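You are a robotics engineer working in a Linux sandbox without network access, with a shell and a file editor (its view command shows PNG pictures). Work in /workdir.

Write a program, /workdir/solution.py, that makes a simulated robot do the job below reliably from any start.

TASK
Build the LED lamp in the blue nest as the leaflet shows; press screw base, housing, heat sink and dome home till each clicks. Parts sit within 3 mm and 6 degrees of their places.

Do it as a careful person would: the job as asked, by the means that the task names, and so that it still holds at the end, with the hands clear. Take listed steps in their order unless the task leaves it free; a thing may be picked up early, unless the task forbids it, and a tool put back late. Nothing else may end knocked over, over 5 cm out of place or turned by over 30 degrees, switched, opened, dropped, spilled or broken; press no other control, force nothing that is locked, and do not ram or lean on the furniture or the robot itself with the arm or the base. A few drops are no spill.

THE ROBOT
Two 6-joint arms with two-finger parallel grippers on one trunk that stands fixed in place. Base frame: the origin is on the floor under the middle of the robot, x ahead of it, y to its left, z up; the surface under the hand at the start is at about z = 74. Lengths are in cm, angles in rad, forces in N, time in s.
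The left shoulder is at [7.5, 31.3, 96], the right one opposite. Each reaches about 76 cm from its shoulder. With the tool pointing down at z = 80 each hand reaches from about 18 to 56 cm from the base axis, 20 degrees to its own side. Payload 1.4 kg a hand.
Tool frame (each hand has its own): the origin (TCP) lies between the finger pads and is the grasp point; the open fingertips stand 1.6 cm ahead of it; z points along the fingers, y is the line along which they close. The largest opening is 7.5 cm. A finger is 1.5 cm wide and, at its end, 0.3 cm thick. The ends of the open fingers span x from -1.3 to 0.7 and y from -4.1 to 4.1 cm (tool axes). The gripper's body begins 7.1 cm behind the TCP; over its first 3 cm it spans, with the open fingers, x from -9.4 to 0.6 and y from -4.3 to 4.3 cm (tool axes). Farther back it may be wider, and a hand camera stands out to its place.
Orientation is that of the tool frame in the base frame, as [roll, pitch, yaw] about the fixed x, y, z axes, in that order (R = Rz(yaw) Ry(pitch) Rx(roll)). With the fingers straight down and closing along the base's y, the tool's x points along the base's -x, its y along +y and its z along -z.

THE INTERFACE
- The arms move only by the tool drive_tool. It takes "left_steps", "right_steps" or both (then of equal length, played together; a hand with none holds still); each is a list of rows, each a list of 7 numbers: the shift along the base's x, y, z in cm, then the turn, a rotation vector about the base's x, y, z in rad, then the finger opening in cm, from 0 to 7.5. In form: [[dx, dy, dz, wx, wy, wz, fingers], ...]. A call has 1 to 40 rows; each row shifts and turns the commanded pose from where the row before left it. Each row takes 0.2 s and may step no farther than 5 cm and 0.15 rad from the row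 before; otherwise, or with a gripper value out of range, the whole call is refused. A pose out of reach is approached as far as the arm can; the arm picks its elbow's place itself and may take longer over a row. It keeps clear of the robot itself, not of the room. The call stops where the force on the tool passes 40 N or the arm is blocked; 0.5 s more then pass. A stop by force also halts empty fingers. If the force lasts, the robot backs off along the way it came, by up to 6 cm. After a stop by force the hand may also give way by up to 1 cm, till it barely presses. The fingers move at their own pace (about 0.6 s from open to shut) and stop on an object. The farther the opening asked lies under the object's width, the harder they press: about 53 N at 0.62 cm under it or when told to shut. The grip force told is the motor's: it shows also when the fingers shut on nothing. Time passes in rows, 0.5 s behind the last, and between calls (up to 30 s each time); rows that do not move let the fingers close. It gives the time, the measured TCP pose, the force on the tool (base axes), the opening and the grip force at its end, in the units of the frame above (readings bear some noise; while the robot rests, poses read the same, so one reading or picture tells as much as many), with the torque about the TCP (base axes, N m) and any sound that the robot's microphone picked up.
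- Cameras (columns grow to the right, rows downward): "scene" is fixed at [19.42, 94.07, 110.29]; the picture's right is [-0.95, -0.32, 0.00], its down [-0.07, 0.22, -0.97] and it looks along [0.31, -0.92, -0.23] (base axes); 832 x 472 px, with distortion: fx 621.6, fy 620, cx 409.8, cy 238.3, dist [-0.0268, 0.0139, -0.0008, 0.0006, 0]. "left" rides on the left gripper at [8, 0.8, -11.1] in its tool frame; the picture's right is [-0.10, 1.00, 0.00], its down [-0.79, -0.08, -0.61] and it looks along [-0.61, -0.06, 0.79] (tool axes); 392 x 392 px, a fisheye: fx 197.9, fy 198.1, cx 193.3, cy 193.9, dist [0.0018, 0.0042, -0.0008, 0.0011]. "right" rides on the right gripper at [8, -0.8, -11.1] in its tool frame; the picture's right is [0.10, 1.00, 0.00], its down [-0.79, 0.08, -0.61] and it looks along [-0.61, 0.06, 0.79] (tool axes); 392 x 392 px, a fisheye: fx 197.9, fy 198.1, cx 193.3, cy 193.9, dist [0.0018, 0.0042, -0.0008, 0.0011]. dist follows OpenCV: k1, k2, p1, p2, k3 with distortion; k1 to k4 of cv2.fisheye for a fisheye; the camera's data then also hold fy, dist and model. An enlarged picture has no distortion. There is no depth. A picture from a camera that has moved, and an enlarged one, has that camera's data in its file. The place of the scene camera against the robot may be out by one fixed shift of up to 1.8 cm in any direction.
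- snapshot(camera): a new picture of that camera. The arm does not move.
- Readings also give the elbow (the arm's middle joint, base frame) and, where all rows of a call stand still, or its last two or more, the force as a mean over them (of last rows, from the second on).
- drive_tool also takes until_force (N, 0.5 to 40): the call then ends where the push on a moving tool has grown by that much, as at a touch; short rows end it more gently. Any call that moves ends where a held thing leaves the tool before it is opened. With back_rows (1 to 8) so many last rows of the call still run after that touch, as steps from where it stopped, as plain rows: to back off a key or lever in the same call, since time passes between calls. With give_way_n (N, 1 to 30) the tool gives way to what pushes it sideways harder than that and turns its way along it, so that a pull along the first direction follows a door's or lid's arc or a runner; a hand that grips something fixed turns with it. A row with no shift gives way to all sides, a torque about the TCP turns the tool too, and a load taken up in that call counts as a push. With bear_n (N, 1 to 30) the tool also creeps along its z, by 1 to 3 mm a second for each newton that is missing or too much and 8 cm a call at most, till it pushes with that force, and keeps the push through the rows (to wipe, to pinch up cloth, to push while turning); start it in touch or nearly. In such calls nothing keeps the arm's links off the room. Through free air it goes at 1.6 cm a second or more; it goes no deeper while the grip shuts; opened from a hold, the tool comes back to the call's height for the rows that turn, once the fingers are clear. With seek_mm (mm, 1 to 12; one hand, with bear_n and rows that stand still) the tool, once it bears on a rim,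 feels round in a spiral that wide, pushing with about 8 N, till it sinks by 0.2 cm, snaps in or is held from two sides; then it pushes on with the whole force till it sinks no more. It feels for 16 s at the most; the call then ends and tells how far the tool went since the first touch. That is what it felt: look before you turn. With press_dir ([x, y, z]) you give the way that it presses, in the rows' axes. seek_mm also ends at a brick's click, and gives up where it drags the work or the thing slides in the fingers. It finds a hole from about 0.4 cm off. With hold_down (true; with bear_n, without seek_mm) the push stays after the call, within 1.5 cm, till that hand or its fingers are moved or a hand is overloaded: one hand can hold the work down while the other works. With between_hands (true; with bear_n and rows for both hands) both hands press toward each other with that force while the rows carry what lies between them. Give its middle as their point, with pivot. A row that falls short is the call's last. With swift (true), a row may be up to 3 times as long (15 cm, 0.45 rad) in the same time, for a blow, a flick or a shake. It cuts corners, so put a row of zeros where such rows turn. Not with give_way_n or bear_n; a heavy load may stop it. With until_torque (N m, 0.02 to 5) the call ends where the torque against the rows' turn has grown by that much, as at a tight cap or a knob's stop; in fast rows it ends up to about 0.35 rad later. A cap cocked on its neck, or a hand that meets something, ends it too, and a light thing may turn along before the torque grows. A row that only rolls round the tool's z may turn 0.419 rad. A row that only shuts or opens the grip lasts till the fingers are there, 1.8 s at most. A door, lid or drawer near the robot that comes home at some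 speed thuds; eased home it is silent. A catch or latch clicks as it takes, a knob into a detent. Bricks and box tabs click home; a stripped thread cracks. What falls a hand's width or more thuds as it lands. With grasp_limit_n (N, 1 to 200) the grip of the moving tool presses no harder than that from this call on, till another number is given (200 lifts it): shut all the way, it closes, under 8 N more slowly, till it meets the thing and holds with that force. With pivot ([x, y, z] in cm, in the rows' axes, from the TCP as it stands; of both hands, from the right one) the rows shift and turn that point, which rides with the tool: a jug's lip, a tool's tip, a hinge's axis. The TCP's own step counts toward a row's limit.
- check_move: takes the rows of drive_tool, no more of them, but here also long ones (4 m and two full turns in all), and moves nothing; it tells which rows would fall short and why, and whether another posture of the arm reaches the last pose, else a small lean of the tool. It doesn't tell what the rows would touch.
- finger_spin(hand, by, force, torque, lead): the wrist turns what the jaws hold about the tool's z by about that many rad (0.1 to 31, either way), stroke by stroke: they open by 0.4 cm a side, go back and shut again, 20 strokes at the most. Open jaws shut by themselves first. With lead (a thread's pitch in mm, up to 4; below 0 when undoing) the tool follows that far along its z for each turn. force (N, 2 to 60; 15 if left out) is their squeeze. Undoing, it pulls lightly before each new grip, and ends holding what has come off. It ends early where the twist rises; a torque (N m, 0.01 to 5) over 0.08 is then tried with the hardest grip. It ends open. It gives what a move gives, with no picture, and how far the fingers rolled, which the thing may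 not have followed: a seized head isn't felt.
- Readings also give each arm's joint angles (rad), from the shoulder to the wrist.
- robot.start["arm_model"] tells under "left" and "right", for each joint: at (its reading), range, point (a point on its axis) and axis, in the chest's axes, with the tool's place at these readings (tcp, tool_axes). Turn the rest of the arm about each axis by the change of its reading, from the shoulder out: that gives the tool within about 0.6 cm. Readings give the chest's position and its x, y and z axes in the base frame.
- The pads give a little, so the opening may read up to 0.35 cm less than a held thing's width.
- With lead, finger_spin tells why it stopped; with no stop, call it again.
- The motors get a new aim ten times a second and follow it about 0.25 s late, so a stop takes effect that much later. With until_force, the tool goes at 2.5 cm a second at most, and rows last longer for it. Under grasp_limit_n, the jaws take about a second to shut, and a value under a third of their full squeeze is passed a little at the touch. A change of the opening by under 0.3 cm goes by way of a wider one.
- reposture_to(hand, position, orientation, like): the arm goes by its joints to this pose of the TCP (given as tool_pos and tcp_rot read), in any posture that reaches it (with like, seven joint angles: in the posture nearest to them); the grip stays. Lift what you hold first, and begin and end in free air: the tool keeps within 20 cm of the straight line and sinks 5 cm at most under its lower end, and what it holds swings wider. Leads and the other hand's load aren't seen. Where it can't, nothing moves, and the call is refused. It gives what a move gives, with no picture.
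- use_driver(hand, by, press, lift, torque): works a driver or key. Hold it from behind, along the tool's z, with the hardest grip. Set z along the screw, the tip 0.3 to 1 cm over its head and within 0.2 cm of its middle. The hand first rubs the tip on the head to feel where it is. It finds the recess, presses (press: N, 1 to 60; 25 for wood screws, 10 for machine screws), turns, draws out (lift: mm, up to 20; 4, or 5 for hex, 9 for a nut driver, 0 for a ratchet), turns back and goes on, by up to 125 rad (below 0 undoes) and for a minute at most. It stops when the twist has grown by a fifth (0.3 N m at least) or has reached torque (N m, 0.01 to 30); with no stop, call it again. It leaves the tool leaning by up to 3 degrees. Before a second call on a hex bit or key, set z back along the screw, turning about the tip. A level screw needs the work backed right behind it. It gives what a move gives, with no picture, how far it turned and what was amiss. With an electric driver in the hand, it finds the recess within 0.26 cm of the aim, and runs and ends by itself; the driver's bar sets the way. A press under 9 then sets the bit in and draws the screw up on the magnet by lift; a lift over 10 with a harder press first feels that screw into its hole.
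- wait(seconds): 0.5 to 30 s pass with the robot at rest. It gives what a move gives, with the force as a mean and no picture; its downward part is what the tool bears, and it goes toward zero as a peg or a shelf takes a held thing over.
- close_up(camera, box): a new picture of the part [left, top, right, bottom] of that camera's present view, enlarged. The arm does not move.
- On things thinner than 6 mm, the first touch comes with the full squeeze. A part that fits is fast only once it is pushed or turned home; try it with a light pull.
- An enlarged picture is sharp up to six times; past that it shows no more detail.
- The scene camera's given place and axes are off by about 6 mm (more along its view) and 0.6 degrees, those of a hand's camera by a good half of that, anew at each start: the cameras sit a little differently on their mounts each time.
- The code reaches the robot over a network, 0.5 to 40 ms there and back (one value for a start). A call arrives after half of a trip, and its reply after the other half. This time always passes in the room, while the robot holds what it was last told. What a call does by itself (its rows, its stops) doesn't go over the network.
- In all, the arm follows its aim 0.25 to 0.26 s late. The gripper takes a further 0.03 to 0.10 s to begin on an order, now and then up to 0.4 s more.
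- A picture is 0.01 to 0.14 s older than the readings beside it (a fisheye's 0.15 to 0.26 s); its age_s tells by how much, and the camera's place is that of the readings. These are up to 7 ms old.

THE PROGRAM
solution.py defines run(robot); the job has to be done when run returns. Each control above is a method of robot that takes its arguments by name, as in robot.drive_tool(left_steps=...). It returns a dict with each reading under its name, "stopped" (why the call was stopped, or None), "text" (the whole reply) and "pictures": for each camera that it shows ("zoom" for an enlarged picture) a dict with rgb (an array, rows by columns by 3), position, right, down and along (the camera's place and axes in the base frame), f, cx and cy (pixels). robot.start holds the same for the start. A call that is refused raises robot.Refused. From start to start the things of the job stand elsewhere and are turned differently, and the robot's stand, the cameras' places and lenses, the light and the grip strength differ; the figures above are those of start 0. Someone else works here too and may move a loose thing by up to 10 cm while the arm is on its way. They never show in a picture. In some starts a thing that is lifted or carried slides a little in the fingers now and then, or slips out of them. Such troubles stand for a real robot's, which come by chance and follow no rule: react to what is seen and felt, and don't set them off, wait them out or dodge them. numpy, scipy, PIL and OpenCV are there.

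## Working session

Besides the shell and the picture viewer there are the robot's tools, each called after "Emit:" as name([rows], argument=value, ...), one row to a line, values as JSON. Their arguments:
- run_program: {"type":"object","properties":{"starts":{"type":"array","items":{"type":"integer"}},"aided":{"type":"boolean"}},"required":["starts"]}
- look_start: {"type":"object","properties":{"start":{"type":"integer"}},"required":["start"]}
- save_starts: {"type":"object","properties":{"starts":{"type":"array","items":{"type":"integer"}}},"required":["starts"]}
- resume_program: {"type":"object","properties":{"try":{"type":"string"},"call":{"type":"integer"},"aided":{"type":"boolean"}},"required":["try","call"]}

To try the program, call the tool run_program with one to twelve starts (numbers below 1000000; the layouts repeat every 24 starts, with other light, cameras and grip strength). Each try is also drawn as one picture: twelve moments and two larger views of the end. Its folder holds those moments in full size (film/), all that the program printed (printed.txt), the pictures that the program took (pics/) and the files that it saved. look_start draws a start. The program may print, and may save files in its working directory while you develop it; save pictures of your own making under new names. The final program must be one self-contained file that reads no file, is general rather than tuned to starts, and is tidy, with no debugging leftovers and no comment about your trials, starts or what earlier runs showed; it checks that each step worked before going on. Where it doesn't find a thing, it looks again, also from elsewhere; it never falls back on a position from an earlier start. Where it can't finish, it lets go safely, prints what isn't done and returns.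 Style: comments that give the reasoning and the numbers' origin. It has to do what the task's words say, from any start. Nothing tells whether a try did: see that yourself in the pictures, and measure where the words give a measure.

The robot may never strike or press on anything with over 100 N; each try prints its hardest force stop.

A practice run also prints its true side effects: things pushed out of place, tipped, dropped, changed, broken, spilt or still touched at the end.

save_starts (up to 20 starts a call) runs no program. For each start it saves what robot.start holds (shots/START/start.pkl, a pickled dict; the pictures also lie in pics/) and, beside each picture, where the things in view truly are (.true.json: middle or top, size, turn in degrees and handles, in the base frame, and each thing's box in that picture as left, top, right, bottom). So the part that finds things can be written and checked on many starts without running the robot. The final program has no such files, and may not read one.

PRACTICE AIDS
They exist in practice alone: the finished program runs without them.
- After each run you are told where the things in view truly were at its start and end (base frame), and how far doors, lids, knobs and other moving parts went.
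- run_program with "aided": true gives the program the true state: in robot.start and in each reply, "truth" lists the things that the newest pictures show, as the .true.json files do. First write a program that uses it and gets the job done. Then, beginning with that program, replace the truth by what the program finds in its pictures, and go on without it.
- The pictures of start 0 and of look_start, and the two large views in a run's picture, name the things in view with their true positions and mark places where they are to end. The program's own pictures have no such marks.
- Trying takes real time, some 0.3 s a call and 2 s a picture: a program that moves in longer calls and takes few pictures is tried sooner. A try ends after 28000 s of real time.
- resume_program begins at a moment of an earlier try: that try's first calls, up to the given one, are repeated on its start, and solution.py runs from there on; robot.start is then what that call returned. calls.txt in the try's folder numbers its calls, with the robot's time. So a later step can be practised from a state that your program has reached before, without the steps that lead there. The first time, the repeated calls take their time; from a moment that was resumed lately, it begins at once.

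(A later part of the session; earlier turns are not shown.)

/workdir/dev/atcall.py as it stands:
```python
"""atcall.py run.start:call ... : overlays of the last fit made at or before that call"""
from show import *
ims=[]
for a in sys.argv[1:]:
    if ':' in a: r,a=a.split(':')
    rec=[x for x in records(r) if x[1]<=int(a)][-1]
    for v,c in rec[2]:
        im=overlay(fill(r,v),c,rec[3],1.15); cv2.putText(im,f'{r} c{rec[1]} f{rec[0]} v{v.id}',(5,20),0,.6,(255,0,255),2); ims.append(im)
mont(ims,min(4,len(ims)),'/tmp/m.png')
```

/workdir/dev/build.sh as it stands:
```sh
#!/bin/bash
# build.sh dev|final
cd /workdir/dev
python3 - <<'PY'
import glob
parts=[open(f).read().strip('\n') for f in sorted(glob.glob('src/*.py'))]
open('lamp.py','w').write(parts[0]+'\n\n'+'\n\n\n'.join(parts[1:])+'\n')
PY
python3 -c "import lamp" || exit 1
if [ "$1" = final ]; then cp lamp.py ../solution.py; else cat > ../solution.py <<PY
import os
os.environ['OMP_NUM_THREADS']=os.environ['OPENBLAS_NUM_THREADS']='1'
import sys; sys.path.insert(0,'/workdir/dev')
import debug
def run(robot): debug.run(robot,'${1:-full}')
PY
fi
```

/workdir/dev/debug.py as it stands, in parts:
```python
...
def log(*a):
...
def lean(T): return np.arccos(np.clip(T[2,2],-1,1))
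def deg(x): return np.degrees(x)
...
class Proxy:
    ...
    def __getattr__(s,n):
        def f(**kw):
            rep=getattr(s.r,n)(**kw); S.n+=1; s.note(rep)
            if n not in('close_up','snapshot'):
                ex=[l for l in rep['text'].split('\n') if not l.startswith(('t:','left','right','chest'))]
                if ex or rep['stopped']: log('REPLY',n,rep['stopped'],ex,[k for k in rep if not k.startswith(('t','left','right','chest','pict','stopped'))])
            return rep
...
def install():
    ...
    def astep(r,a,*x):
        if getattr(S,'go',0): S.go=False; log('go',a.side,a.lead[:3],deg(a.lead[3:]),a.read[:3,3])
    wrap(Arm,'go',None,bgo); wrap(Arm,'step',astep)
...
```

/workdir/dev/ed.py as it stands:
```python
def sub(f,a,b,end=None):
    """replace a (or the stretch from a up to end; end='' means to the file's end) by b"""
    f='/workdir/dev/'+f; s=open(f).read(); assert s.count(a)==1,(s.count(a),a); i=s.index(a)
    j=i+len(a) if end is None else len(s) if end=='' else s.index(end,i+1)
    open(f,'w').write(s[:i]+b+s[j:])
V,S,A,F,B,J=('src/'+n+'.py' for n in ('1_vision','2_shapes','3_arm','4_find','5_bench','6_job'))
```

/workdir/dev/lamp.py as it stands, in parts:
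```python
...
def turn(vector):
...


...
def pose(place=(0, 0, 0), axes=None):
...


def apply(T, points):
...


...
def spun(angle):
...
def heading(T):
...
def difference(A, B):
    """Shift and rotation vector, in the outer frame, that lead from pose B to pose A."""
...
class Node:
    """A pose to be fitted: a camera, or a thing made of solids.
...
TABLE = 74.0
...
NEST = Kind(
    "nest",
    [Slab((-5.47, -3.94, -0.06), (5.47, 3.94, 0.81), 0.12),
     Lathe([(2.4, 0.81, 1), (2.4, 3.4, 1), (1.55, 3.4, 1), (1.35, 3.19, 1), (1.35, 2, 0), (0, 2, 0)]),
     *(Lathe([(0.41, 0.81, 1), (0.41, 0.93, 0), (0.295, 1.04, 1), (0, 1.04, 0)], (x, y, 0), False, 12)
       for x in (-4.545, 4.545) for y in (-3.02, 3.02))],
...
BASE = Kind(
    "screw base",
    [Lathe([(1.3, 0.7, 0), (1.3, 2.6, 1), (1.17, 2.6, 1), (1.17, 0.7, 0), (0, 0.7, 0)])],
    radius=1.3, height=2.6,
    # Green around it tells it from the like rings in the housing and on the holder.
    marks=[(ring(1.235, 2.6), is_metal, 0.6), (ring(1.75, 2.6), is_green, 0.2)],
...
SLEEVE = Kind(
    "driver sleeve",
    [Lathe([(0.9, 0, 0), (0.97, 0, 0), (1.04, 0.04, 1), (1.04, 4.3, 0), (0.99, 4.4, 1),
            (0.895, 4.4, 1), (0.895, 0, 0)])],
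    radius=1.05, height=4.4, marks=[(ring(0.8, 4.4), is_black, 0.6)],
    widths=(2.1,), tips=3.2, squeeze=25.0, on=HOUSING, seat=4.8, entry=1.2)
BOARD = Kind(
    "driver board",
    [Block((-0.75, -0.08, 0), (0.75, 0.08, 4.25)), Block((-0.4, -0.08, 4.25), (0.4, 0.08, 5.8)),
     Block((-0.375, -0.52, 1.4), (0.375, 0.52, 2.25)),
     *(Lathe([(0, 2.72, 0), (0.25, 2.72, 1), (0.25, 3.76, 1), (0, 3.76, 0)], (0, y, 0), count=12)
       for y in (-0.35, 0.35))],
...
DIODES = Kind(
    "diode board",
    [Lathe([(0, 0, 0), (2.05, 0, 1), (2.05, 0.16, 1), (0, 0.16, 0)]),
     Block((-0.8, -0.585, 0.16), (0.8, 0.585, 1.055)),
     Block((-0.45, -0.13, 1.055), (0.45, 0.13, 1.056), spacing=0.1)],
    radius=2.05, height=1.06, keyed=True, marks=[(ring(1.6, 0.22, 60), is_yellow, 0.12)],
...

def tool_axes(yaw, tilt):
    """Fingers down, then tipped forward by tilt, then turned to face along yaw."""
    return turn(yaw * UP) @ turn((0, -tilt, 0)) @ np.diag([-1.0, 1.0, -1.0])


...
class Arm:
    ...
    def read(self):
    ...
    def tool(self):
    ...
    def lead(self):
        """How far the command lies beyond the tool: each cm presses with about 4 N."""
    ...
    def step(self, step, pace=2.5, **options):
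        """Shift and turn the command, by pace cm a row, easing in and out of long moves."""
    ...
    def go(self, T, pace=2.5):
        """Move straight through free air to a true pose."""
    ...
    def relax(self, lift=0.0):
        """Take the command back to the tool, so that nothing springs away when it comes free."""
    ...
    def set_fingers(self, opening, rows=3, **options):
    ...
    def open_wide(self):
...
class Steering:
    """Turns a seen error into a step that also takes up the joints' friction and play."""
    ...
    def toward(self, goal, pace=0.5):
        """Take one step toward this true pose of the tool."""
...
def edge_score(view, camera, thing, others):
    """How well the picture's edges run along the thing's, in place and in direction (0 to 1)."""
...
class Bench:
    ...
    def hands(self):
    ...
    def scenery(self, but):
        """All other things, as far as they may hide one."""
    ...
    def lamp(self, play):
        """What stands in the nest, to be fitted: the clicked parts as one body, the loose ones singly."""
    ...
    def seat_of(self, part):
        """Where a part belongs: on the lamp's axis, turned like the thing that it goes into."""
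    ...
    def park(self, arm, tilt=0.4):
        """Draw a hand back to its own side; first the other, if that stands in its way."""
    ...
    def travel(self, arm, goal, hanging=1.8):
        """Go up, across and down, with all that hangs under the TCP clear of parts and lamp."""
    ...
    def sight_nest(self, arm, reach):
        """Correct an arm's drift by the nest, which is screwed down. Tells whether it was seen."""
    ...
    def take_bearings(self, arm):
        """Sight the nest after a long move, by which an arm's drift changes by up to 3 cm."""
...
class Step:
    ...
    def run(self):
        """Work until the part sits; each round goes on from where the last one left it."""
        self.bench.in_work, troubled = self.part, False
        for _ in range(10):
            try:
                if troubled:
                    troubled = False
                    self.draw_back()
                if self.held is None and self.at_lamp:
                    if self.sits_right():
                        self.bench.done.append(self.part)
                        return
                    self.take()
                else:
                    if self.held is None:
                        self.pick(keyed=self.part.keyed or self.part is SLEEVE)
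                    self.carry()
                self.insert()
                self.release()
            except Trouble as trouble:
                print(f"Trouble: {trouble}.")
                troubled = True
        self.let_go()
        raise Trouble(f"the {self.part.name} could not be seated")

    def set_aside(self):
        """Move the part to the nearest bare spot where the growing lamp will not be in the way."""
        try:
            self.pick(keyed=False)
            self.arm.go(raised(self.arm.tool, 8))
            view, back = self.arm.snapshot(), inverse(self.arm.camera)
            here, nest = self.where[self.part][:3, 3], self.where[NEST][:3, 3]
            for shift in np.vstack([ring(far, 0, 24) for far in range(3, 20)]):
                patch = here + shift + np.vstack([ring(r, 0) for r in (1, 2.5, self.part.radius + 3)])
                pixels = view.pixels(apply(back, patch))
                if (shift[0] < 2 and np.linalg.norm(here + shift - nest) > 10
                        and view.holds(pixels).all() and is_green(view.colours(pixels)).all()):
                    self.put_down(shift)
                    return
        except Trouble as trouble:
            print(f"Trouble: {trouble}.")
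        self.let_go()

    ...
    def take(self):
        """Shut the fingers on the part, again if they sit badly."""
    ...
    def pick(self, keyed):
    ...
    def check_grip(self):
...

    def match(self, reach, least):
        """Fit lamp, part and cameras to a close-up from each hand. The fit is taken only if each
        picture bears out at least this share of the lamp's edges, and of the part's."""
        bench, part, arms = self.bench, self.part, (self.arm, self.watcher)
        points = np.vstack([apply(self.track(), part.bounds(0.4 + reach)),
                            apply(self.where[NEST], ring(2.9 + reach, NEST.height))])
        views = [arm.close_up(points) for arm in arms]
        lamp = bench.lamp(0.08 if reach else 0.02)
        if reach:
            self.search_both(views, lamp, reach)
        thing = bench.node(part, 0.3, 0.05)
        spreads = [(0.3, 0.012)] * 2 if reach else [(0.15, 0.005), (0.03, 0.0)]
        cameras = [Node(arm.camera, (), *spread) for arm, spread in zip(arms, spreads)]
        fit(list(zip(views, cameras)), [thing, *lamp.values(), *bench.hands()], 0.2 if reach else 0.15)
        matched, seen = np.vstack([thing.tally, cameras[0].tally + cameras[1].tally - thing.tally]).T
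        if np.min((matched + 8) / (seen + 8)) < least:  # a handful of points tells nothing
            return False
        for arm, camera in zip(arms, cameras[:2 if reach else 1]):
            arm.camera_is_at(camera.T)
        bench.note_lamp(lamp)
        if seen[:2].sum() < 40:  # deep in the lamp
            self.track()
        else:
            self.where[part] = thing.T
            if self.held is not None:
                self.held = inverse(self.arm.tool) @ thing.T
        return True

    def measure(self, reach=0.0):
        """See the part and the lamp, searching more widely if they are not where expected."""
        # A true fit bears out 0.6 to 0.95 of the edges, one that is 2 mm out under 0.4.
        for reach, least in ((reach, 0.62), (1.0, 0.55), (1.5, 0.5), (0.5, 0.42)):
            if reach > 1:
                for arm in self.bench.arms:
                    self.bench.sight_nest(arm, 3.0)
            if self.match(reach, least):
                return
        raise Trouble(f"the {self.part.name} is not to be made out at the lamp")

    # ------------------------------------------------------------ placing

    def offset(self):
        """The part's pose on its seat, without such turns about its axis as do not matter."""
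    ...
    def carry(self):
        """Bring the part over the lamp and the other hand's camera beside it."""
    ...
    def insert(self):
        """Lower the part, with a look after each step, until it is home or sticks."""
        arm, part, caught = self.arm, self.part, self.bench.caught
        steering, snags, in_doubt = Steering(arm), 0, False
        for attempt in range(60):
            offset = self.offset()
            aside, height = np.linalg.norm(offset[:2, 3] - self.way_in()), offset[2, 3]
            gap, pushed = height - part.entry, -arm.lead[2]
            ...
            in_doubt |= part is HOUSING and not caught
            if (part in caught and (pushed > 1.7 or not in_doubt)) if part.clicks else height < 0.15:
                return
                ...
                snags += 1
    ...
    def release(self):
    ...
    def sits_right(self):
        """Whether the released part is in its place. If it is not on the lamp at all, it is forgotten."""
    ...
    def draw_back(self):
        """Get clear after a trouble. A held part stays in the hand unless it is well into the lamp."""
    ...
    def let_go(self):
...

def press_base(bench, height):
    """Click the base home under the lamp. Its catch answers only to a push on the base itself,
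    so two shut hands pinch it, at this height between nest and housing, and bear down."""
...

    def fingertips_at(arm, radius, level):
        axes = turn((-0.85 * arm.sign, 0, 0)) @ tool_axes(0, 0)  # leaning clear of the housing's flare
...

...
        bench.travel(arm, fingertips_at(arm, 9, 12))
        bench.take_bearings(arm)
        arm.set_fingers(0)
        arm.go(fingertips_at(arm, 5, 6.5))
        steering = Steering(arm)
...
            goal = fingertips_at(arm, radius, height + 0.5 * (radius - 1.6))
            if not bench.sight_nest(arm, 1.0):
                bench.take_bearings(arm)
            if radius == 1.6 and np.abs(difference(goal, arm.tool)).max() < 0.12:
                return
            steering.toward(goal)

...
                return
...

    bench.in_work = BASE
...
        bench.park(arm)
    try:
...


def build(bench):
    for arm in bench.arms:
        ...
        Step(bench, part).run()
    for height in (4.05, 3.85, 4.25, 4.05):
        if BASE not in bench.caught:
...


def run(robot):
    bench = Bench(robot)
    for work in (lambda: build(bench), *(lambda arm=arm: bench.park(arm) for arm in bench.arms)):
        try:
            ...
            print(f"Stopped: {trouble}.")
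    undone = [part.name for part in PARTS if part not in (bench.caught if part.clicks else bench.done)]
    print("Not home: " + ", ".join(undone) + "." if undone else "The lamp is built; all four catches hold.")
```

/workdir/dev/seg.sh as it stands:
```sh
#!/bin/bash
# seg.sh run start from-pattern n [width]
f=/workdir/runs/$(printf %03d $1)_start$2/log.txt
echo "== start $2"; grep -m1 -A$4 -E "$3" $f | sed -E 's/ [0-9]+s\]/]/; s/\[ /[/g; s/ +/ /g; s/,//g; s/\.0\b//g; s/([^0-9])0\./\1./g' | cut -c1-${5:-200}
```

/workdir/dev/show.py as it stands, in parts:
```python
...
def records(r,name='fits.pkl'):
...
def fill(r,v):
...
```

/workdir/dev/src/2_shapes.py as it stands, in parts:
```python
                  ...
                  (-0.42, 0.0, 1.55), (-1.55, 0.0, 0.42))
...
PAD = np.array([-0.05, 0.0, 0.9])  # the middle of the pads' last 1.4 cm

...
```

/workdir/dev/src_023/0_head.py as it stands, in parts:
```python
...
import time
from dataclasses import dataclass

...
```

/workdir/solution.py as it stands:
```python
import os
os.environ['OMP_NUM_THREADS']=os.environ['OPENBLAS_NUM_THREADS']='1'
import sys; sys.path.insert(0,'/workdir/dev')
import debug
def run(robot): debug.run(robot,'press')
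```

View /tmp/m.png

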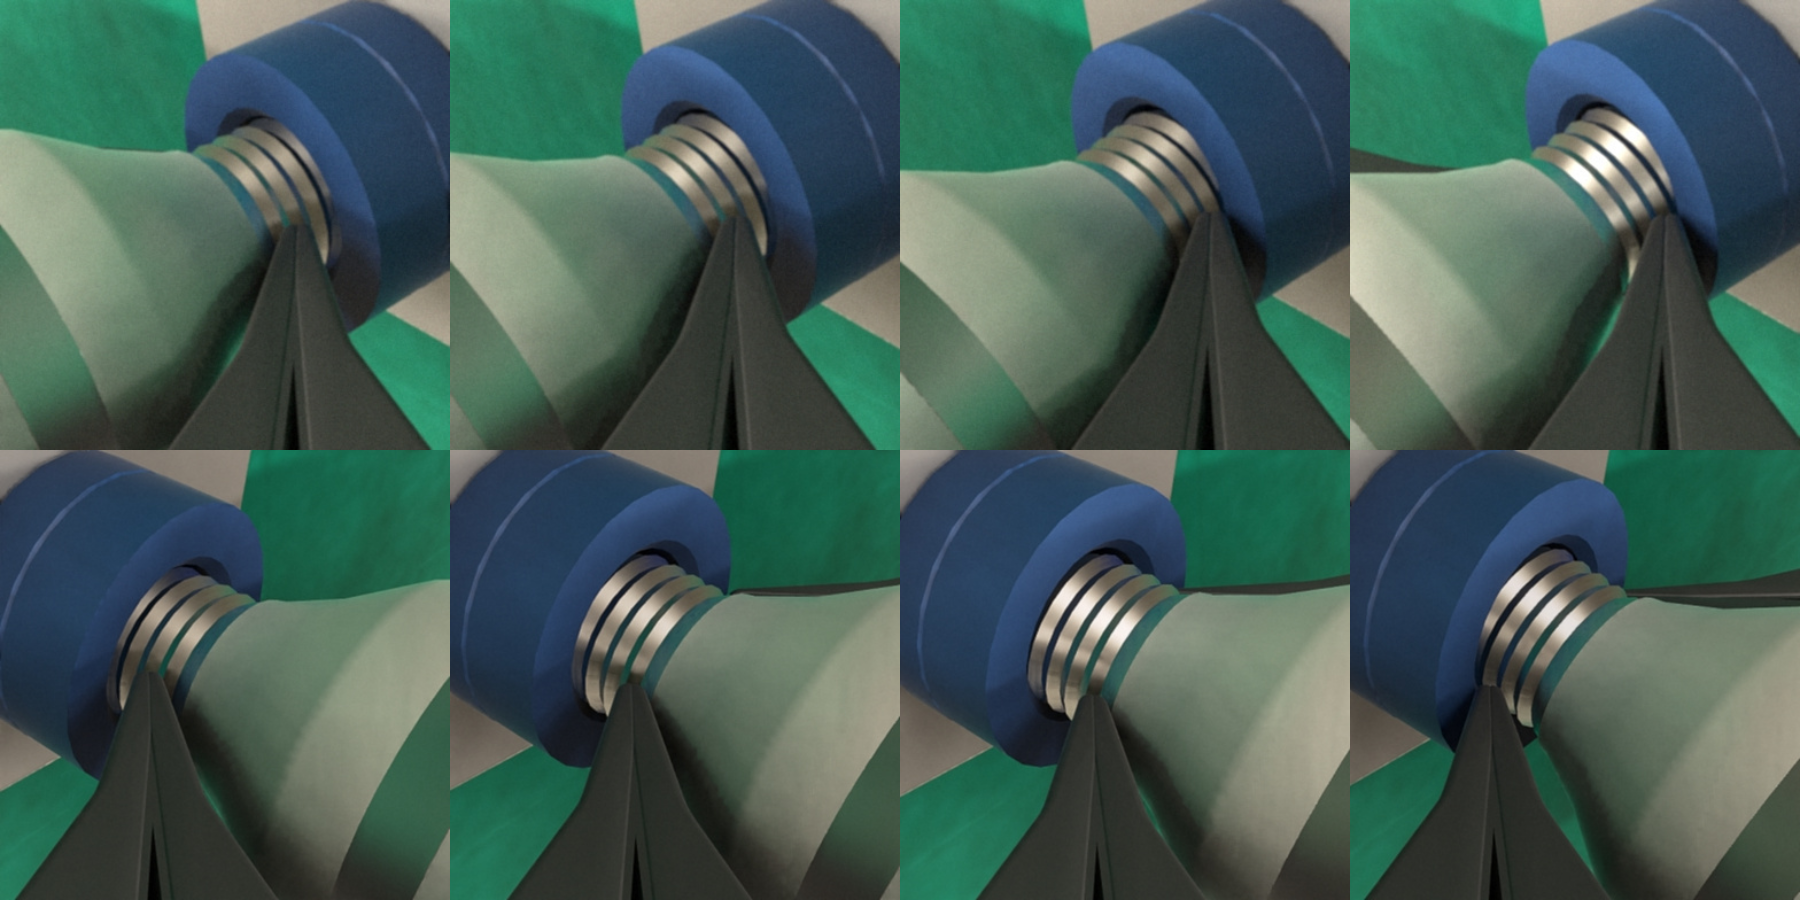

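```bash
cd /workdir/dev && python3 - <<'E'
from ed import *
sub(J,'''def press_base(bench, height):''','''def press_base(bench, height):
    """Click the base home under the lamp. Its catch answers only to a push on the base itself,
    so two shut hands pinch it, at this height between nest and housing, and bear down."""
    nest, arms = bench.where[NEST][:3, 3], bench.arms

    def fingertips_at(arm, radius, level):
        axes = turn((-0.85 * arm.sign, 0, 0)) @ tool_axes(0, 0)  # leaning clear of the housing's flare
        return pose(nest + (0, arm.sign * radius, level) - axes @ TIP, axes)

    def approach(arm):
        bench.travel(arm, fingertips_at(arm, 9, 12))
        bench.take_bearings(arm)
        arm.set_fingers(0)
        arm.go(fingertips_at(arm, 5, 6.5))
        steering = Steering(arm)
        for radius in (3.5, 2.5, 2.1, 1.85, 1.7, *[1.6] * 8):  # they touch at 1.4
            goal = fingertips_at(arm, radius, height + 0.5 * (radius - 1.6))
            if not bench.sight_nest(arm, 1.0):
                bench.take_bearings(arm)
            if radius == 1.6 and np.abs(difference(goal, arm.tool)).max() < 0.12:
                return
            steering.toward(goal)

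    def bear_down():
        for _ in range(24):
            tips = np.array([apply(arm.tool, TIP) - nest for arm in arms])
            higher = tips[:, 2] - tips[:, 2].min()
            slack = [-arm.sign * arm.lead[1] < 0.9 for arm in arms]  # under 3 N, they slide
            if BASE in bench.caught or tips[:, 2].max() < NEST.height + 0.2 or min(a.lead[2] for a in arms) < -1.8:
                return
            for arm, tip, high, loose in zip(arms, tips, higher, slack):
                # A pinch at unequal heights would tip the lamp, one off its middle would turn it.
                inward = 0.2 * (loose and higher.max() < 0.2)
                down = min(high, 0.25) * (high > 0.08) if any(slack) or higher.max() > 0.2 else 0.25
                arm.step(np.array([-0.5 * tip[0], -inward * arm.sign, -down, 0, 0, 0]))

    bench.in_work = BASE
    for arm in arms:
        bench.park(arm)
    try:
        for arm in arms:
            approach(arm)
        bear_down()
    finally:
        # Fingers under the housing must go out sideways before they may rise.
        under = [arm for arm in arms if arm.tool[2, 3] < TABLE + 10]
        for arm in under:
            arm.relax()
        for arm in under:
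            arm.go(fingertips_at(arm, 4, 5), 0.5)
            arm.go(fingertips_at(arm, 9, 12))
            arm.open_wide()


''','def build(')
sub(S,'''PAD = np.array''','''TIP = np.array([0.05, 0.0, 1.55])  # the middle of the fingers' ends
PAD = np.array''')
E
sed -i 's/if S.k%4==0:/if False:/' exps.py; ./build.sh press; cat > st.sh <<'E'
#!/bin/bash
grep -E "ST |heard|PRESS" ../runs/0$1*/log.txt | sed -E 's/^\[[0-9]+ [0-9]+s\]//; s/\[ /[/g; s/ +/ /g; s/ \[[^]]*,[^]]*\]//g; s/([^0-9])0\./\1./g' | awk "NR%${2:-2}==0 || /heard|PRESS/"
E
chmod +x st.sh
```

```text
(no output)
```

Emit:
resume_program(try="027_start78", call=527, aided=true)

```text
start 78: the program ran to its end; ended at 560 s after 71 calls; force stops 0; side effects: none; picture: runs/029_start78/film.png
truly, at the start (base frame, cm): driver sleeve middle [48.7, -17.2, 76.2], turned 99.0 degrees; driver board middle [38.4, 24.4, 77.7], turned -63.0 degrees; diode board middle [36.1, 29.0, 76.3], turned -63.0 degrees; screw base middle [54.0, 1.4, 75.3], turned -164.0 degrees; lamp housing middle [62.9, 16.5, 76.1], turned 38.0 degrees; heat sink middle [38.0, 8.3, 75.0], turned -52.0 degrees; diffuser dome middle [62.1, -1.7, 75.9], turned -120.0 degrees; parts holder middle [38.4, 24.4, 75.0], turned -63.0 degrees
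truly, at the end (base frame, cm): screw base middle [51.0, 10.0, 77.3], turned -135.0 degrees; lamp housing middle [51.0, 10.0, 79.9], turned 38.0 degrees; heat sink middle [51.0, 10.0, 82.5], turned -27.0 degrees; diffuser dome middle [51.0, 10.0, 84.8], turned -113.0 degrees; parts holder middle [38.4, 24.4, 75.0], turned -63.0 degrees; leaflet middle [80.7, 4.3, 87.3], turned -88.0 degrees
real 78s cpu 2s done 7
```

```bash
cd /workdir/dev && ./st.sh 29
```

```text
 PRESS 4.05
 ST r [.05 1.46 4.07] [.10 .22 -.32] | [-.34 -2.20 4.48] [.15 .02 -.35] | 23.0 0
 ST r [.06 1.47 4.08] [.09 .21 -.33] | [-.35 -1.43 4.12] [-.00 .02 -.20] | 23.0 0
 ST r [.05 1.47 4.08] [.10 .21 -.33] | [-.02 -1.49 4.32] [.18 -.20 -.24] | 24.0 1
 ST r [.05 1.47 4.08] [.10 .21 -.33] | [-.12 -1.70 3.77] [.21 -.02 .27] | 24.0 0
 ST r [.06 1.49 4.08] [.09 .19 -.33] | [.25 -1.65 4.40] [.35 -.01 .30] | 28.0 4
 ST l [.10 1.38 4.07] [.02 .10 -.32] | [.04 -1.56 3.98] [.35 -.04 .33] | 30.0 0
 ST l [.04 1.29 4.02] [.03 -.01 -.27] | [.07 -1.41 4.07] [.29 .01 .24] | 32.0 1
 ST l [.03 1.26 4.02] [.02 -.18 -.27] | [.06 -1.38 4.08] [.27 .18 .23] | 32.0 1
 ST l [.01 1.23 4.02] [.02 -.35 -.27] | [.09 -1.36 4.09] [.21 .36 .22] | 34.0 2
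 ST l [-.02 1.21 4.00] [.05 -.53 -.25] | [.22 -1.32 4.09] [.04 .51 .21] | 38.0 3
 ST l [.02 1.17 3.99] [.01 -.68 -.24] | [.27 -1.25 4.06] [-.11 .64 .24] | 38.0 5
 REPLY drive_tool None ['heard: snap'] ['heard']
 ST r [.01 1.17 3.94] [.02 -.68 -.20] | [.21 -1.26 4.00] [-.17 .85 .30] | 39.0 1
 ST r [-.02 1.24 3.89] [.05 -.22 -.10] | [-.04 -1.44 3.73] [.08 .33 .41] | 39.0 0
 PRESSED 4.05 []
```

```bash
cd /workdir/dev && for p in "screw base" "lamp housing" "heat sink" "diffuser dome"; do echo -n "$p: "; grep -h "INSPECT $p" ../runs/02[567]_*/log.txt | sed -E 's/.*(True|False) off\[ *(\S+) +(\S+) +(\S+)\].*/\1\4/; s/True//; s/0\.//' | tr '\n' ' '; echo; done; for p in "driver sleeve" "driver board" "diode board"; do echo -n "$p: "; grep -h "INSPECT $p" ../runs/02[567]_*/log.txt | sed -E 's/.*(True|False) off\[ *(\S+) +(\S+) +(\S+)\].*/\1\4/; s/True//; s/0\.//' | tr '\n' ' '; echo; done; ./seg.sh 27 74 "PICKED diode" 60 | grep meas | sed -E 's/ f[0-9]+ .*TRUE/ T/; s/ F \[.* L/ L/' | awk 'NR%2==1' | cut -c1-130
```

```text
screw base: 01 00 01 01 01 01 01 01 01 00 01 01 01 01 01 01 01 01 01 False13 01 00 00 01 01 01 01 01 01 
lamp housing: 11 02 12 14 02 02 02 12 13 12 12 03 02 03 03 11 02 03 12 02 02 11 02 02 13 02 02 
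heat sink: 01 01 02 02 False13 01 01 02 01 01 02 02 01 01 01 03 03 False02 False02 False02 False02 False02 02 01 01 01 01 01 03 02 01 01 
diffuser dome: 12 10 10 09 11 09 08 10 11 09 10 13 09 10 10 09 12 09 09 08 10 09 10 08 08 12 
driver sleeve: 01 03 01 04 01 01 01 04 03 02 02 01 03 02 01 01 03 01 01 01 02 02 01 03 03 02 01 
driver board: -03 -02 -01 -03 -04 -02 -03 -03 -02 -03 -02 -02 -02 -02 -03 -04 -02 -03 -03 -02 -04 -04 -04 -03 -02 -03 
diode board: 00 00 -00 00 00 00 00 01 00 01 01 01 00 01 01 01 00 00 00 01 00 00 01 01 -00 00 
[942] meas [.10 .89] h3.22 rot [-1.2 .7 -.1] lead [-.04 -.24 -.28] L.2 T [46.6 .6] z86.7 tilt1 yaw-93
[949] meas [-.07 -.37] h2.18 rot [.5 0 .2] lead [.02 -.17 .07] L.2 T [45.7 -.3] z85.7 tilt1 yaw-93
[955] meas [-.23 -.24] h1.13 rot [.1 .5 .4] lead [-.01 -.04 -.18] L.3 T [45.7 -.1] z84.6 tilt0 yaw-93
[961] meas [-.08 -.17] h1.08 rot [-.2 -.1 .3] lead [-.18 -.41 -.47] L1 T [45.8 -.2] z84.6 tilt0 yaw-93
[967] meas [.01 -.16] h1.08 rot [-.9 -1.2 .1] lead [-.29 -.34 -.20] L2.1 T [45.7 -.4] z84.6 tilt1 yaw-93
[973] meas [.06 -.15] h1.06 rot [1.7 -1.2 .6] lead [-.62 -.21 -.95] L1.4 T [46 -.4] z84.5 tilt1 yaw-93
[979] meas [-.12 -.26] h1.07 rot [-.5 -0 -0] lead [-.52 -.36 -.39] L.9 T [45.6 -.1] z84.6 tilt0 yaw-93
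[985] meas [-.05 -.21] h1.06 rot [-0 .4 .2] lead [-.55 -.18 -.33] L1.2 T [45.7 0] z84.5 tilt1 yaw-93
[991] meas [-.08 -.19] h1.07 rot [.2 .6 .3] lead [-.52 -.18 -.30] L1.2 T [45.7 .1] z84.5 tilt1 yaw-93
[997] meas [-.04 -.14] h1.06 rot [-.4 .5 .4] lead [-.67 -.11 -1.18] L1.4 T [45.7 .1] z84.5 tilt1 yaw-93
[1003] meas [-.03 -.10] h1.06 rot [-.1 -.3 .1] lead [-.62 -.24 -1.32] L.9 T [45.8 0] z84.5 tilt1 yaw-93
[1009] meas [-.27 -.16] h1.37 rot [-.2 -.1 -.2] lead [.09 -.23 .16] L.5 T [45.6 .1] z84.9 tilt0 yaw-94
[1015] meas [-.00 -.02] h1.06 rot [.7 -.6 0] lead [-.15 -.07 -.17] L.2 T [45.9 0] z84.5 tilt1 yaw-94
[1021] meas [.00 -.02] h1.07 rot [-.2 -.4 -.4] lead [-.45 -.30 -.92] L.7 T [45.9 -.1] z84.6 tilt0 yaw-94
[1027] meas [-.02 -.04] h1.07 rot [-.9 -.4 -.4] lead [-.50 -.30 -.38] L1.3 T [45.7 -.1] z84.6 tilt0 yaw-94
[1033] meas [-.03 -.07] h1.07 rot [-.4 -.6 -.3] lead [-.54 -.25 -.61] L1 T [45.8 -.1] z84.5 tilt1 yaw-94
[1039] meas [-.02 -.07] h1.07 rot [-.4 -.5 -.3] lead [-.56 -.19 -.54] L1.1 T [45.8 -.1] z84.5 tilt1 yaw-94
[1045] meas [.03 -.06] h1.04 rot [.6 -.5 -.4] lead [-.94 -.26 -1.46] L.5 T [45.9 -.1] z84.5 tilt1 yaw-94
[1051] meas [-.18 -.05] h1.26 rot [-.1 .1 -.1] lead [.12 -.24 .33] L.4 T [45.7 .1] z84.8 tilt0 yaw-94
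[1057] meas [-.18 -.14] h.76 rot [-.8 -.2 -.2] lead [.08 -.31 -.30] L.8 T [45.6 0] z84.3 tilt0 yaw-94
[1063] meas [-.09 -.14] h.01 rot [.3 -.1 .1] lead [.09 .10 -.50] L.3 T [45.8 0] z83.5 tilt1 yaw-94
```

```bash
cd /workdir/dev && export OMP_NUM_THREADS=1; python3 atcall.py 27.74:952 985 1015 1054; grep -c bear_down src/6_job.py
```

```text
2
```

View /tmp/m.png

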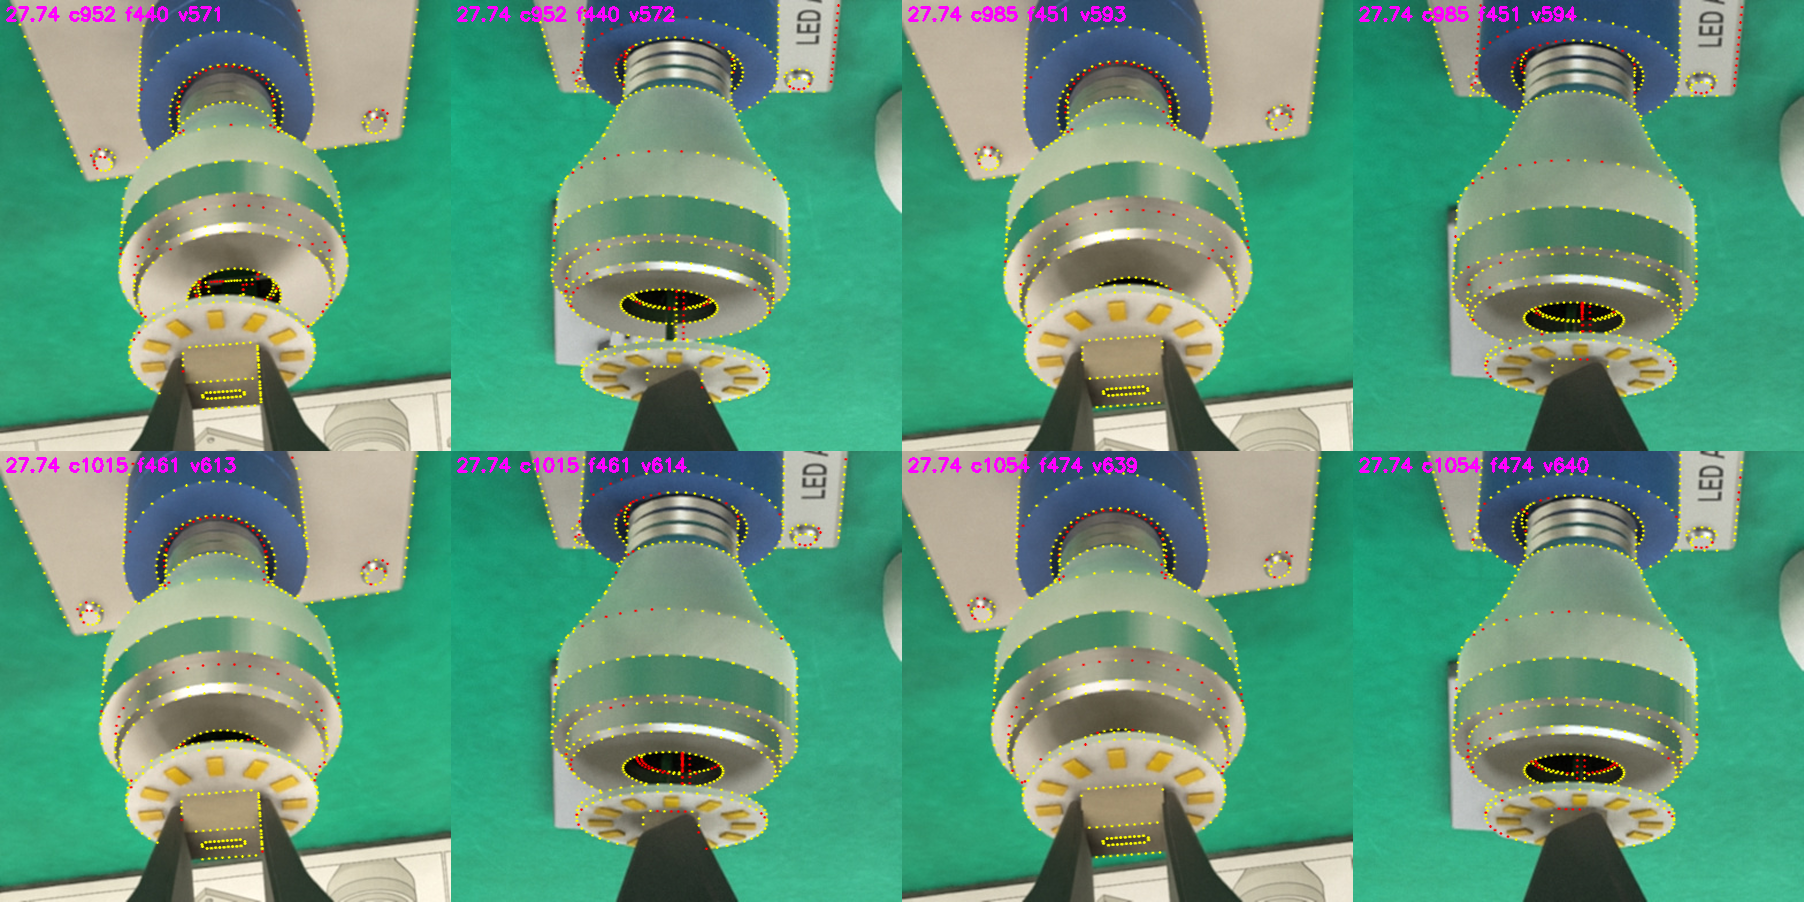

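```bash
cd /workdir/dev && export OMP_NUM_THREADS=1; cat > t_tab.py <<'E'
from show import *
import time
for d in sorted(glob.glob('/workdir/runs/02[67]_*')):
    r=d.split('/')[-1].replace('_start','.'); out=''
    for n,call,shots,things,a,truth in records(r):
        if len(shots)==2 and len(things[0].solids)==3 and len(things)==7:
            lampn,board=things[2],things[4]; seat=lampn.T@pose(2.8*UP)@spun(heading(inverse(lampn.T)@board.T))
            top=lambda T:apply(inverse(seat)@T,5.8*UP)[:2]
            o=(inverse(seat)@things[0].T)[:3,3]
            if out:
                if o[2]<4.7+.8: out+=f' in at {o[:2]}'; break
                continue
            for v,c in shots: fill(r,v)
            others=[t for t in things if t is not board]
            def sc(T): return sum(edge_score(v,c.T,Node(T,BOARD.solids),others) for v,c in shots)
            t=time.time(); T=seat
            for axis in (0,1,0):
                T=max((T@pose(axes=turn(a*np.eye(3)[axis])) for a in sorted(np.linspace(-.048,.048,13),key=abs)),key=sc)
            out=f'{top(board.T)} {sc(board.T):.2f} q{board.quality:.2f} -> {top(T)} {sc(T):.2f} {time.time()-t:.1f}s'
    print(r,out)
E
timeout 500 python3 t_tab.py
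```

```text
026.24 [ 0.15 -0.1 ] 0.89 q0.56 -> [0.05 0.09] 1.12 0.3s in at [ 0.14 -0.06]
026.35 [-0.01  0.09] 1.29 q0.81 -> [-0.    0.09] 1.36 0.3s in at [-0.08  0.03]
026.49 [-0.11  0.01] 1.36 q0.81 -> [-0.09  0.  ] 1.29 0.3s in at [-0.21 -0.1 ]
026.50 
026.52 [0.1  0.01] 1.26 q0.75 -> [ 0.09 -0.  ] 1.27 0.3s in at [0.07 0.22]
026.53 [0.07 0.02] 1.04 q0.67 -> [ 0.05 -0.  ] 1.15 0.3s in at [0.09 0.08]
026.54 [0.11 0.07] 1.26 q0.73 -> [0.14 0.09] 1.30 0.4s in at [0.13 0.08]
026.55 [-0.08 -0.01] 1.40 q0.83 -> [-0.09  0.  ] 1.44 0.3s in at [-0.03  0.07]
026.56 [0.12 0.03] 1.37 q0.81 -> [0.14 0.05] 1.34 0.3s in at [0.18 0.12]
026.57 
026.58 [-0.09 -0.08] 1.36 q0.82 -> [-0.14 -0.09] 1.37 0.3s in at [-0.15 -0.17]
026.59 [ 0.12 -0.01] 1.48 q0.84 -> [0.14 0.  ] 1.51 0.3s in at [ 0.19 -0.07]
027.72 [-0.01 -0.13] 0.98 q0.70 -> [-0.    0.05] 1.23 0.3s in at [ 0.06 -0.06]
027.73 [0.09 0.12] 1.12 q0.64 -> [ 0.09 -0.09] 1.32 0.3s in at [0.1  0.03]
027.74 [ 0.2  -0.27] 0.84 q0.54 -> [-0.14 -0.09] 1.35 0.3s in at [ 0.   -0.23]
027.75 [-0.12 -0.02] 1.30 q0.79 -> [-0.14 -0.05] 1.27 0.3s in at [-0.13  0.02]
027.76 [ 0.   -0.12] 1.32 q0.79 -> [-0.   -0.14] 1.16 0.3s in at [-0.01 -0.15]
027.77 [-0.12  0.01] 1.50 q0.90 -> [-0.14 -0.  ] 1.40 0.3s in at [-0.11  0.06]
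027.78 [-0.04  0.11] 1.46 q0.83 -> [-0.05  0.09] 1.32 0.3s in at [-0.09 -0.05]
027.79 [-0.06 -0.03] 1.44 q0.86 -> [-0.05 -0.05] 1.39 0.3s in at [ 0.03 -0.  ]
027.80 [0.02 0.02] 1.33 q0.83 -> [0. 0.] 1.40 0.3s in at [0.05 0.01]
027.81 [-0.09  0.02] 1.24 q0.79 -> [-0.09  0.  ] 1.37 0.3s in at [-0.09 -0.02]
027.82 [ 0.09 -0.07] 1.28 q0.78 -> [ 0.09 -0.09] 1.29 0.3s in at [0.15 0.  ]
027.83 [0.02 0.11] 1.37 q0.85 -> [-0.    0.09] 1.32 0.3s in at [ 0.28 -0.08]
```

```bash
cd /workdir/dev && python3 - <<'E'
from ed import *
sub(J,'''    def match(self, reach, least):''','''    def find_tab(self, views, cameras):
        """The driver board tips from side to side in its slot, farther than a fit follows. Try each lean."""
        others = self.bench.hands() + self.bench.scenery(BOARD)

        def score(T):
            return sum(edge_score(view, camera.T, Node(T, BOARD.solids), others)
                       for view, camera in zip(views, cameras))

        seat = self.bench.seat_of(BOARD)
        T = seat @ spun(heading(inverse(seat) @ self.where[BOARD]))
        for axis in np.eye(3)[[0, 1, 0]]:  # in steps of 0.5 mm at its top
            T = max((T @ pose(axes=turn(0.008 * k * axis)) for k in sorted(range(-6, 7), key=abs)), key=score)
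        self.where[BOARD] = max(self.where[BOARD], T, key=score)

    def match(self, reach, least):''')
sub(J,'''                self.held = inverse(self.arm.tool) @ thing.T
        return True
''','''                self.held = inverse(self.arm.tool) @ thing.T
        if part is DIODES and self.offset()[2, 3] > part.entry + 0.4:
            self.find_tab(views, cameras)
        return True
''')
sub(J,'''            if (part in caught and (pushed''','''            if part.clicks and pushed > 2.2 and height < 0.045:
                caught.add(part)  # unheard, it has passed the catch's nose, which stands 0.1 cm higher
            if (part in caught and (pushed''')
sub(J,'''        for radius in (3.5, 2.5, 2.1, 1.85, 1.7, *[1.6] * 8):  # they touch at 1.4
            goal = fingertips_at(arm, radius, height + 0.5 * (radius - 1.6))''','''        for radius in (3.5, 2.6, 2.1, 1.85, *[1.7] * 8):  # they touch at 1.4
            goal = fingertips_at(arm, radius, height + 0.5 * (radius - 1.7))''')
sub(J,'if radius == 1.6 and','if radius == 1.7 and')
sub(J,'for height in (4.05, 3.85, 4.25, 4.05):','for height in (4.05, 3.9, 4.15) * 2:')
sub(J,'''    for work in (lambda''','''    with reported():
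        build(bench)
    for arm in bench.arms:
        with reported():
            bench.park(arm)
''','    undone =')
sub(J,'''            try:
                press_base(bench, height)
            except Trouble as trouble:
                print(f"Trouble: {trouble}.")
''','''            with reported():
                press_base(bench, height)
''')
sub(A,'''def tool_axes(''','''@contextmanager
def reported():
    """Print a trouble and go on."""
    try:
        yield
    except Trouble as trouble:
        print(f"Trouble: {trouble}.")


def tool_axes(''')
sub('src/0_head.py','from dataclasses','from contextlib import contextmanager\nfrom dataclasses')
sub(J,'''        self.bench.in_work, troubled = self.part, False
''','''        self.bench.in_work, troubled = self.part, False
        for _ in range(10):
            with reported():
                if troubled:
                    self.draw_back()
                troubled = True
                if self.held is None and self.at_lamp:
                    if self.sits_right():
                        self.bench.done.append(self.part)
                        return
                    self.take()
                else:
                    if self.held is None:
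                        self.pick(keyed=self.part.keyed or self.part is SLEEVE)
                    self.carry()
                self.insert()
                self.release()
                troubled = False
''','        self.let_go()\n        raise')
sub(J,'''        try:
            self.pick(keyed=False)''','''        with reported():
            self.pick(keyed=False)''')
sub(J,'''        except Trouble as trouble:
            print(f"Trouble: {trouble}.")
        self.let_go()
''','''        self.let_go()
''')
sub(J,'''        for arm in self.bench.arms:
            arm.relax()
        if self.arm is None:
            return
        self.check_grip()
''','''        for arm in self.bench.arms:
            arm.relax()
        if self.arm is None:
            return
        with reported():
            self.check_grip()
''')
E
python3 - <<'E'
s=open('/workdir/dev/debug.py').read()
s=s.replace("""            if n not in('close_up','snapshot'):
""","""            if n in('close_up','snapshot'):
                if 'heard' in rep or 'heard' in rep['text']: log('REPLY',n,None,rep['text'])
            else:
""")
s=s.replace("""log('go',a.side,a.lead[:3],deg(a.lead[3:]),a.read[:3,3])""","""log('go',a.side,a.lead[:3],deg(a.lead[3:]),a.read[:3,3],*([r['text'][:300].replace('\\n','|'),r['text'][-200:].replace('\\n','|')] if np.linalg.norm(a.lead[:3])>2 else []))""")
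open('/workdir/dev/debug.py','w').write(s)
E
./build.sh full; python3 names.py
```

```text
undefined set()
unused []
long []
```

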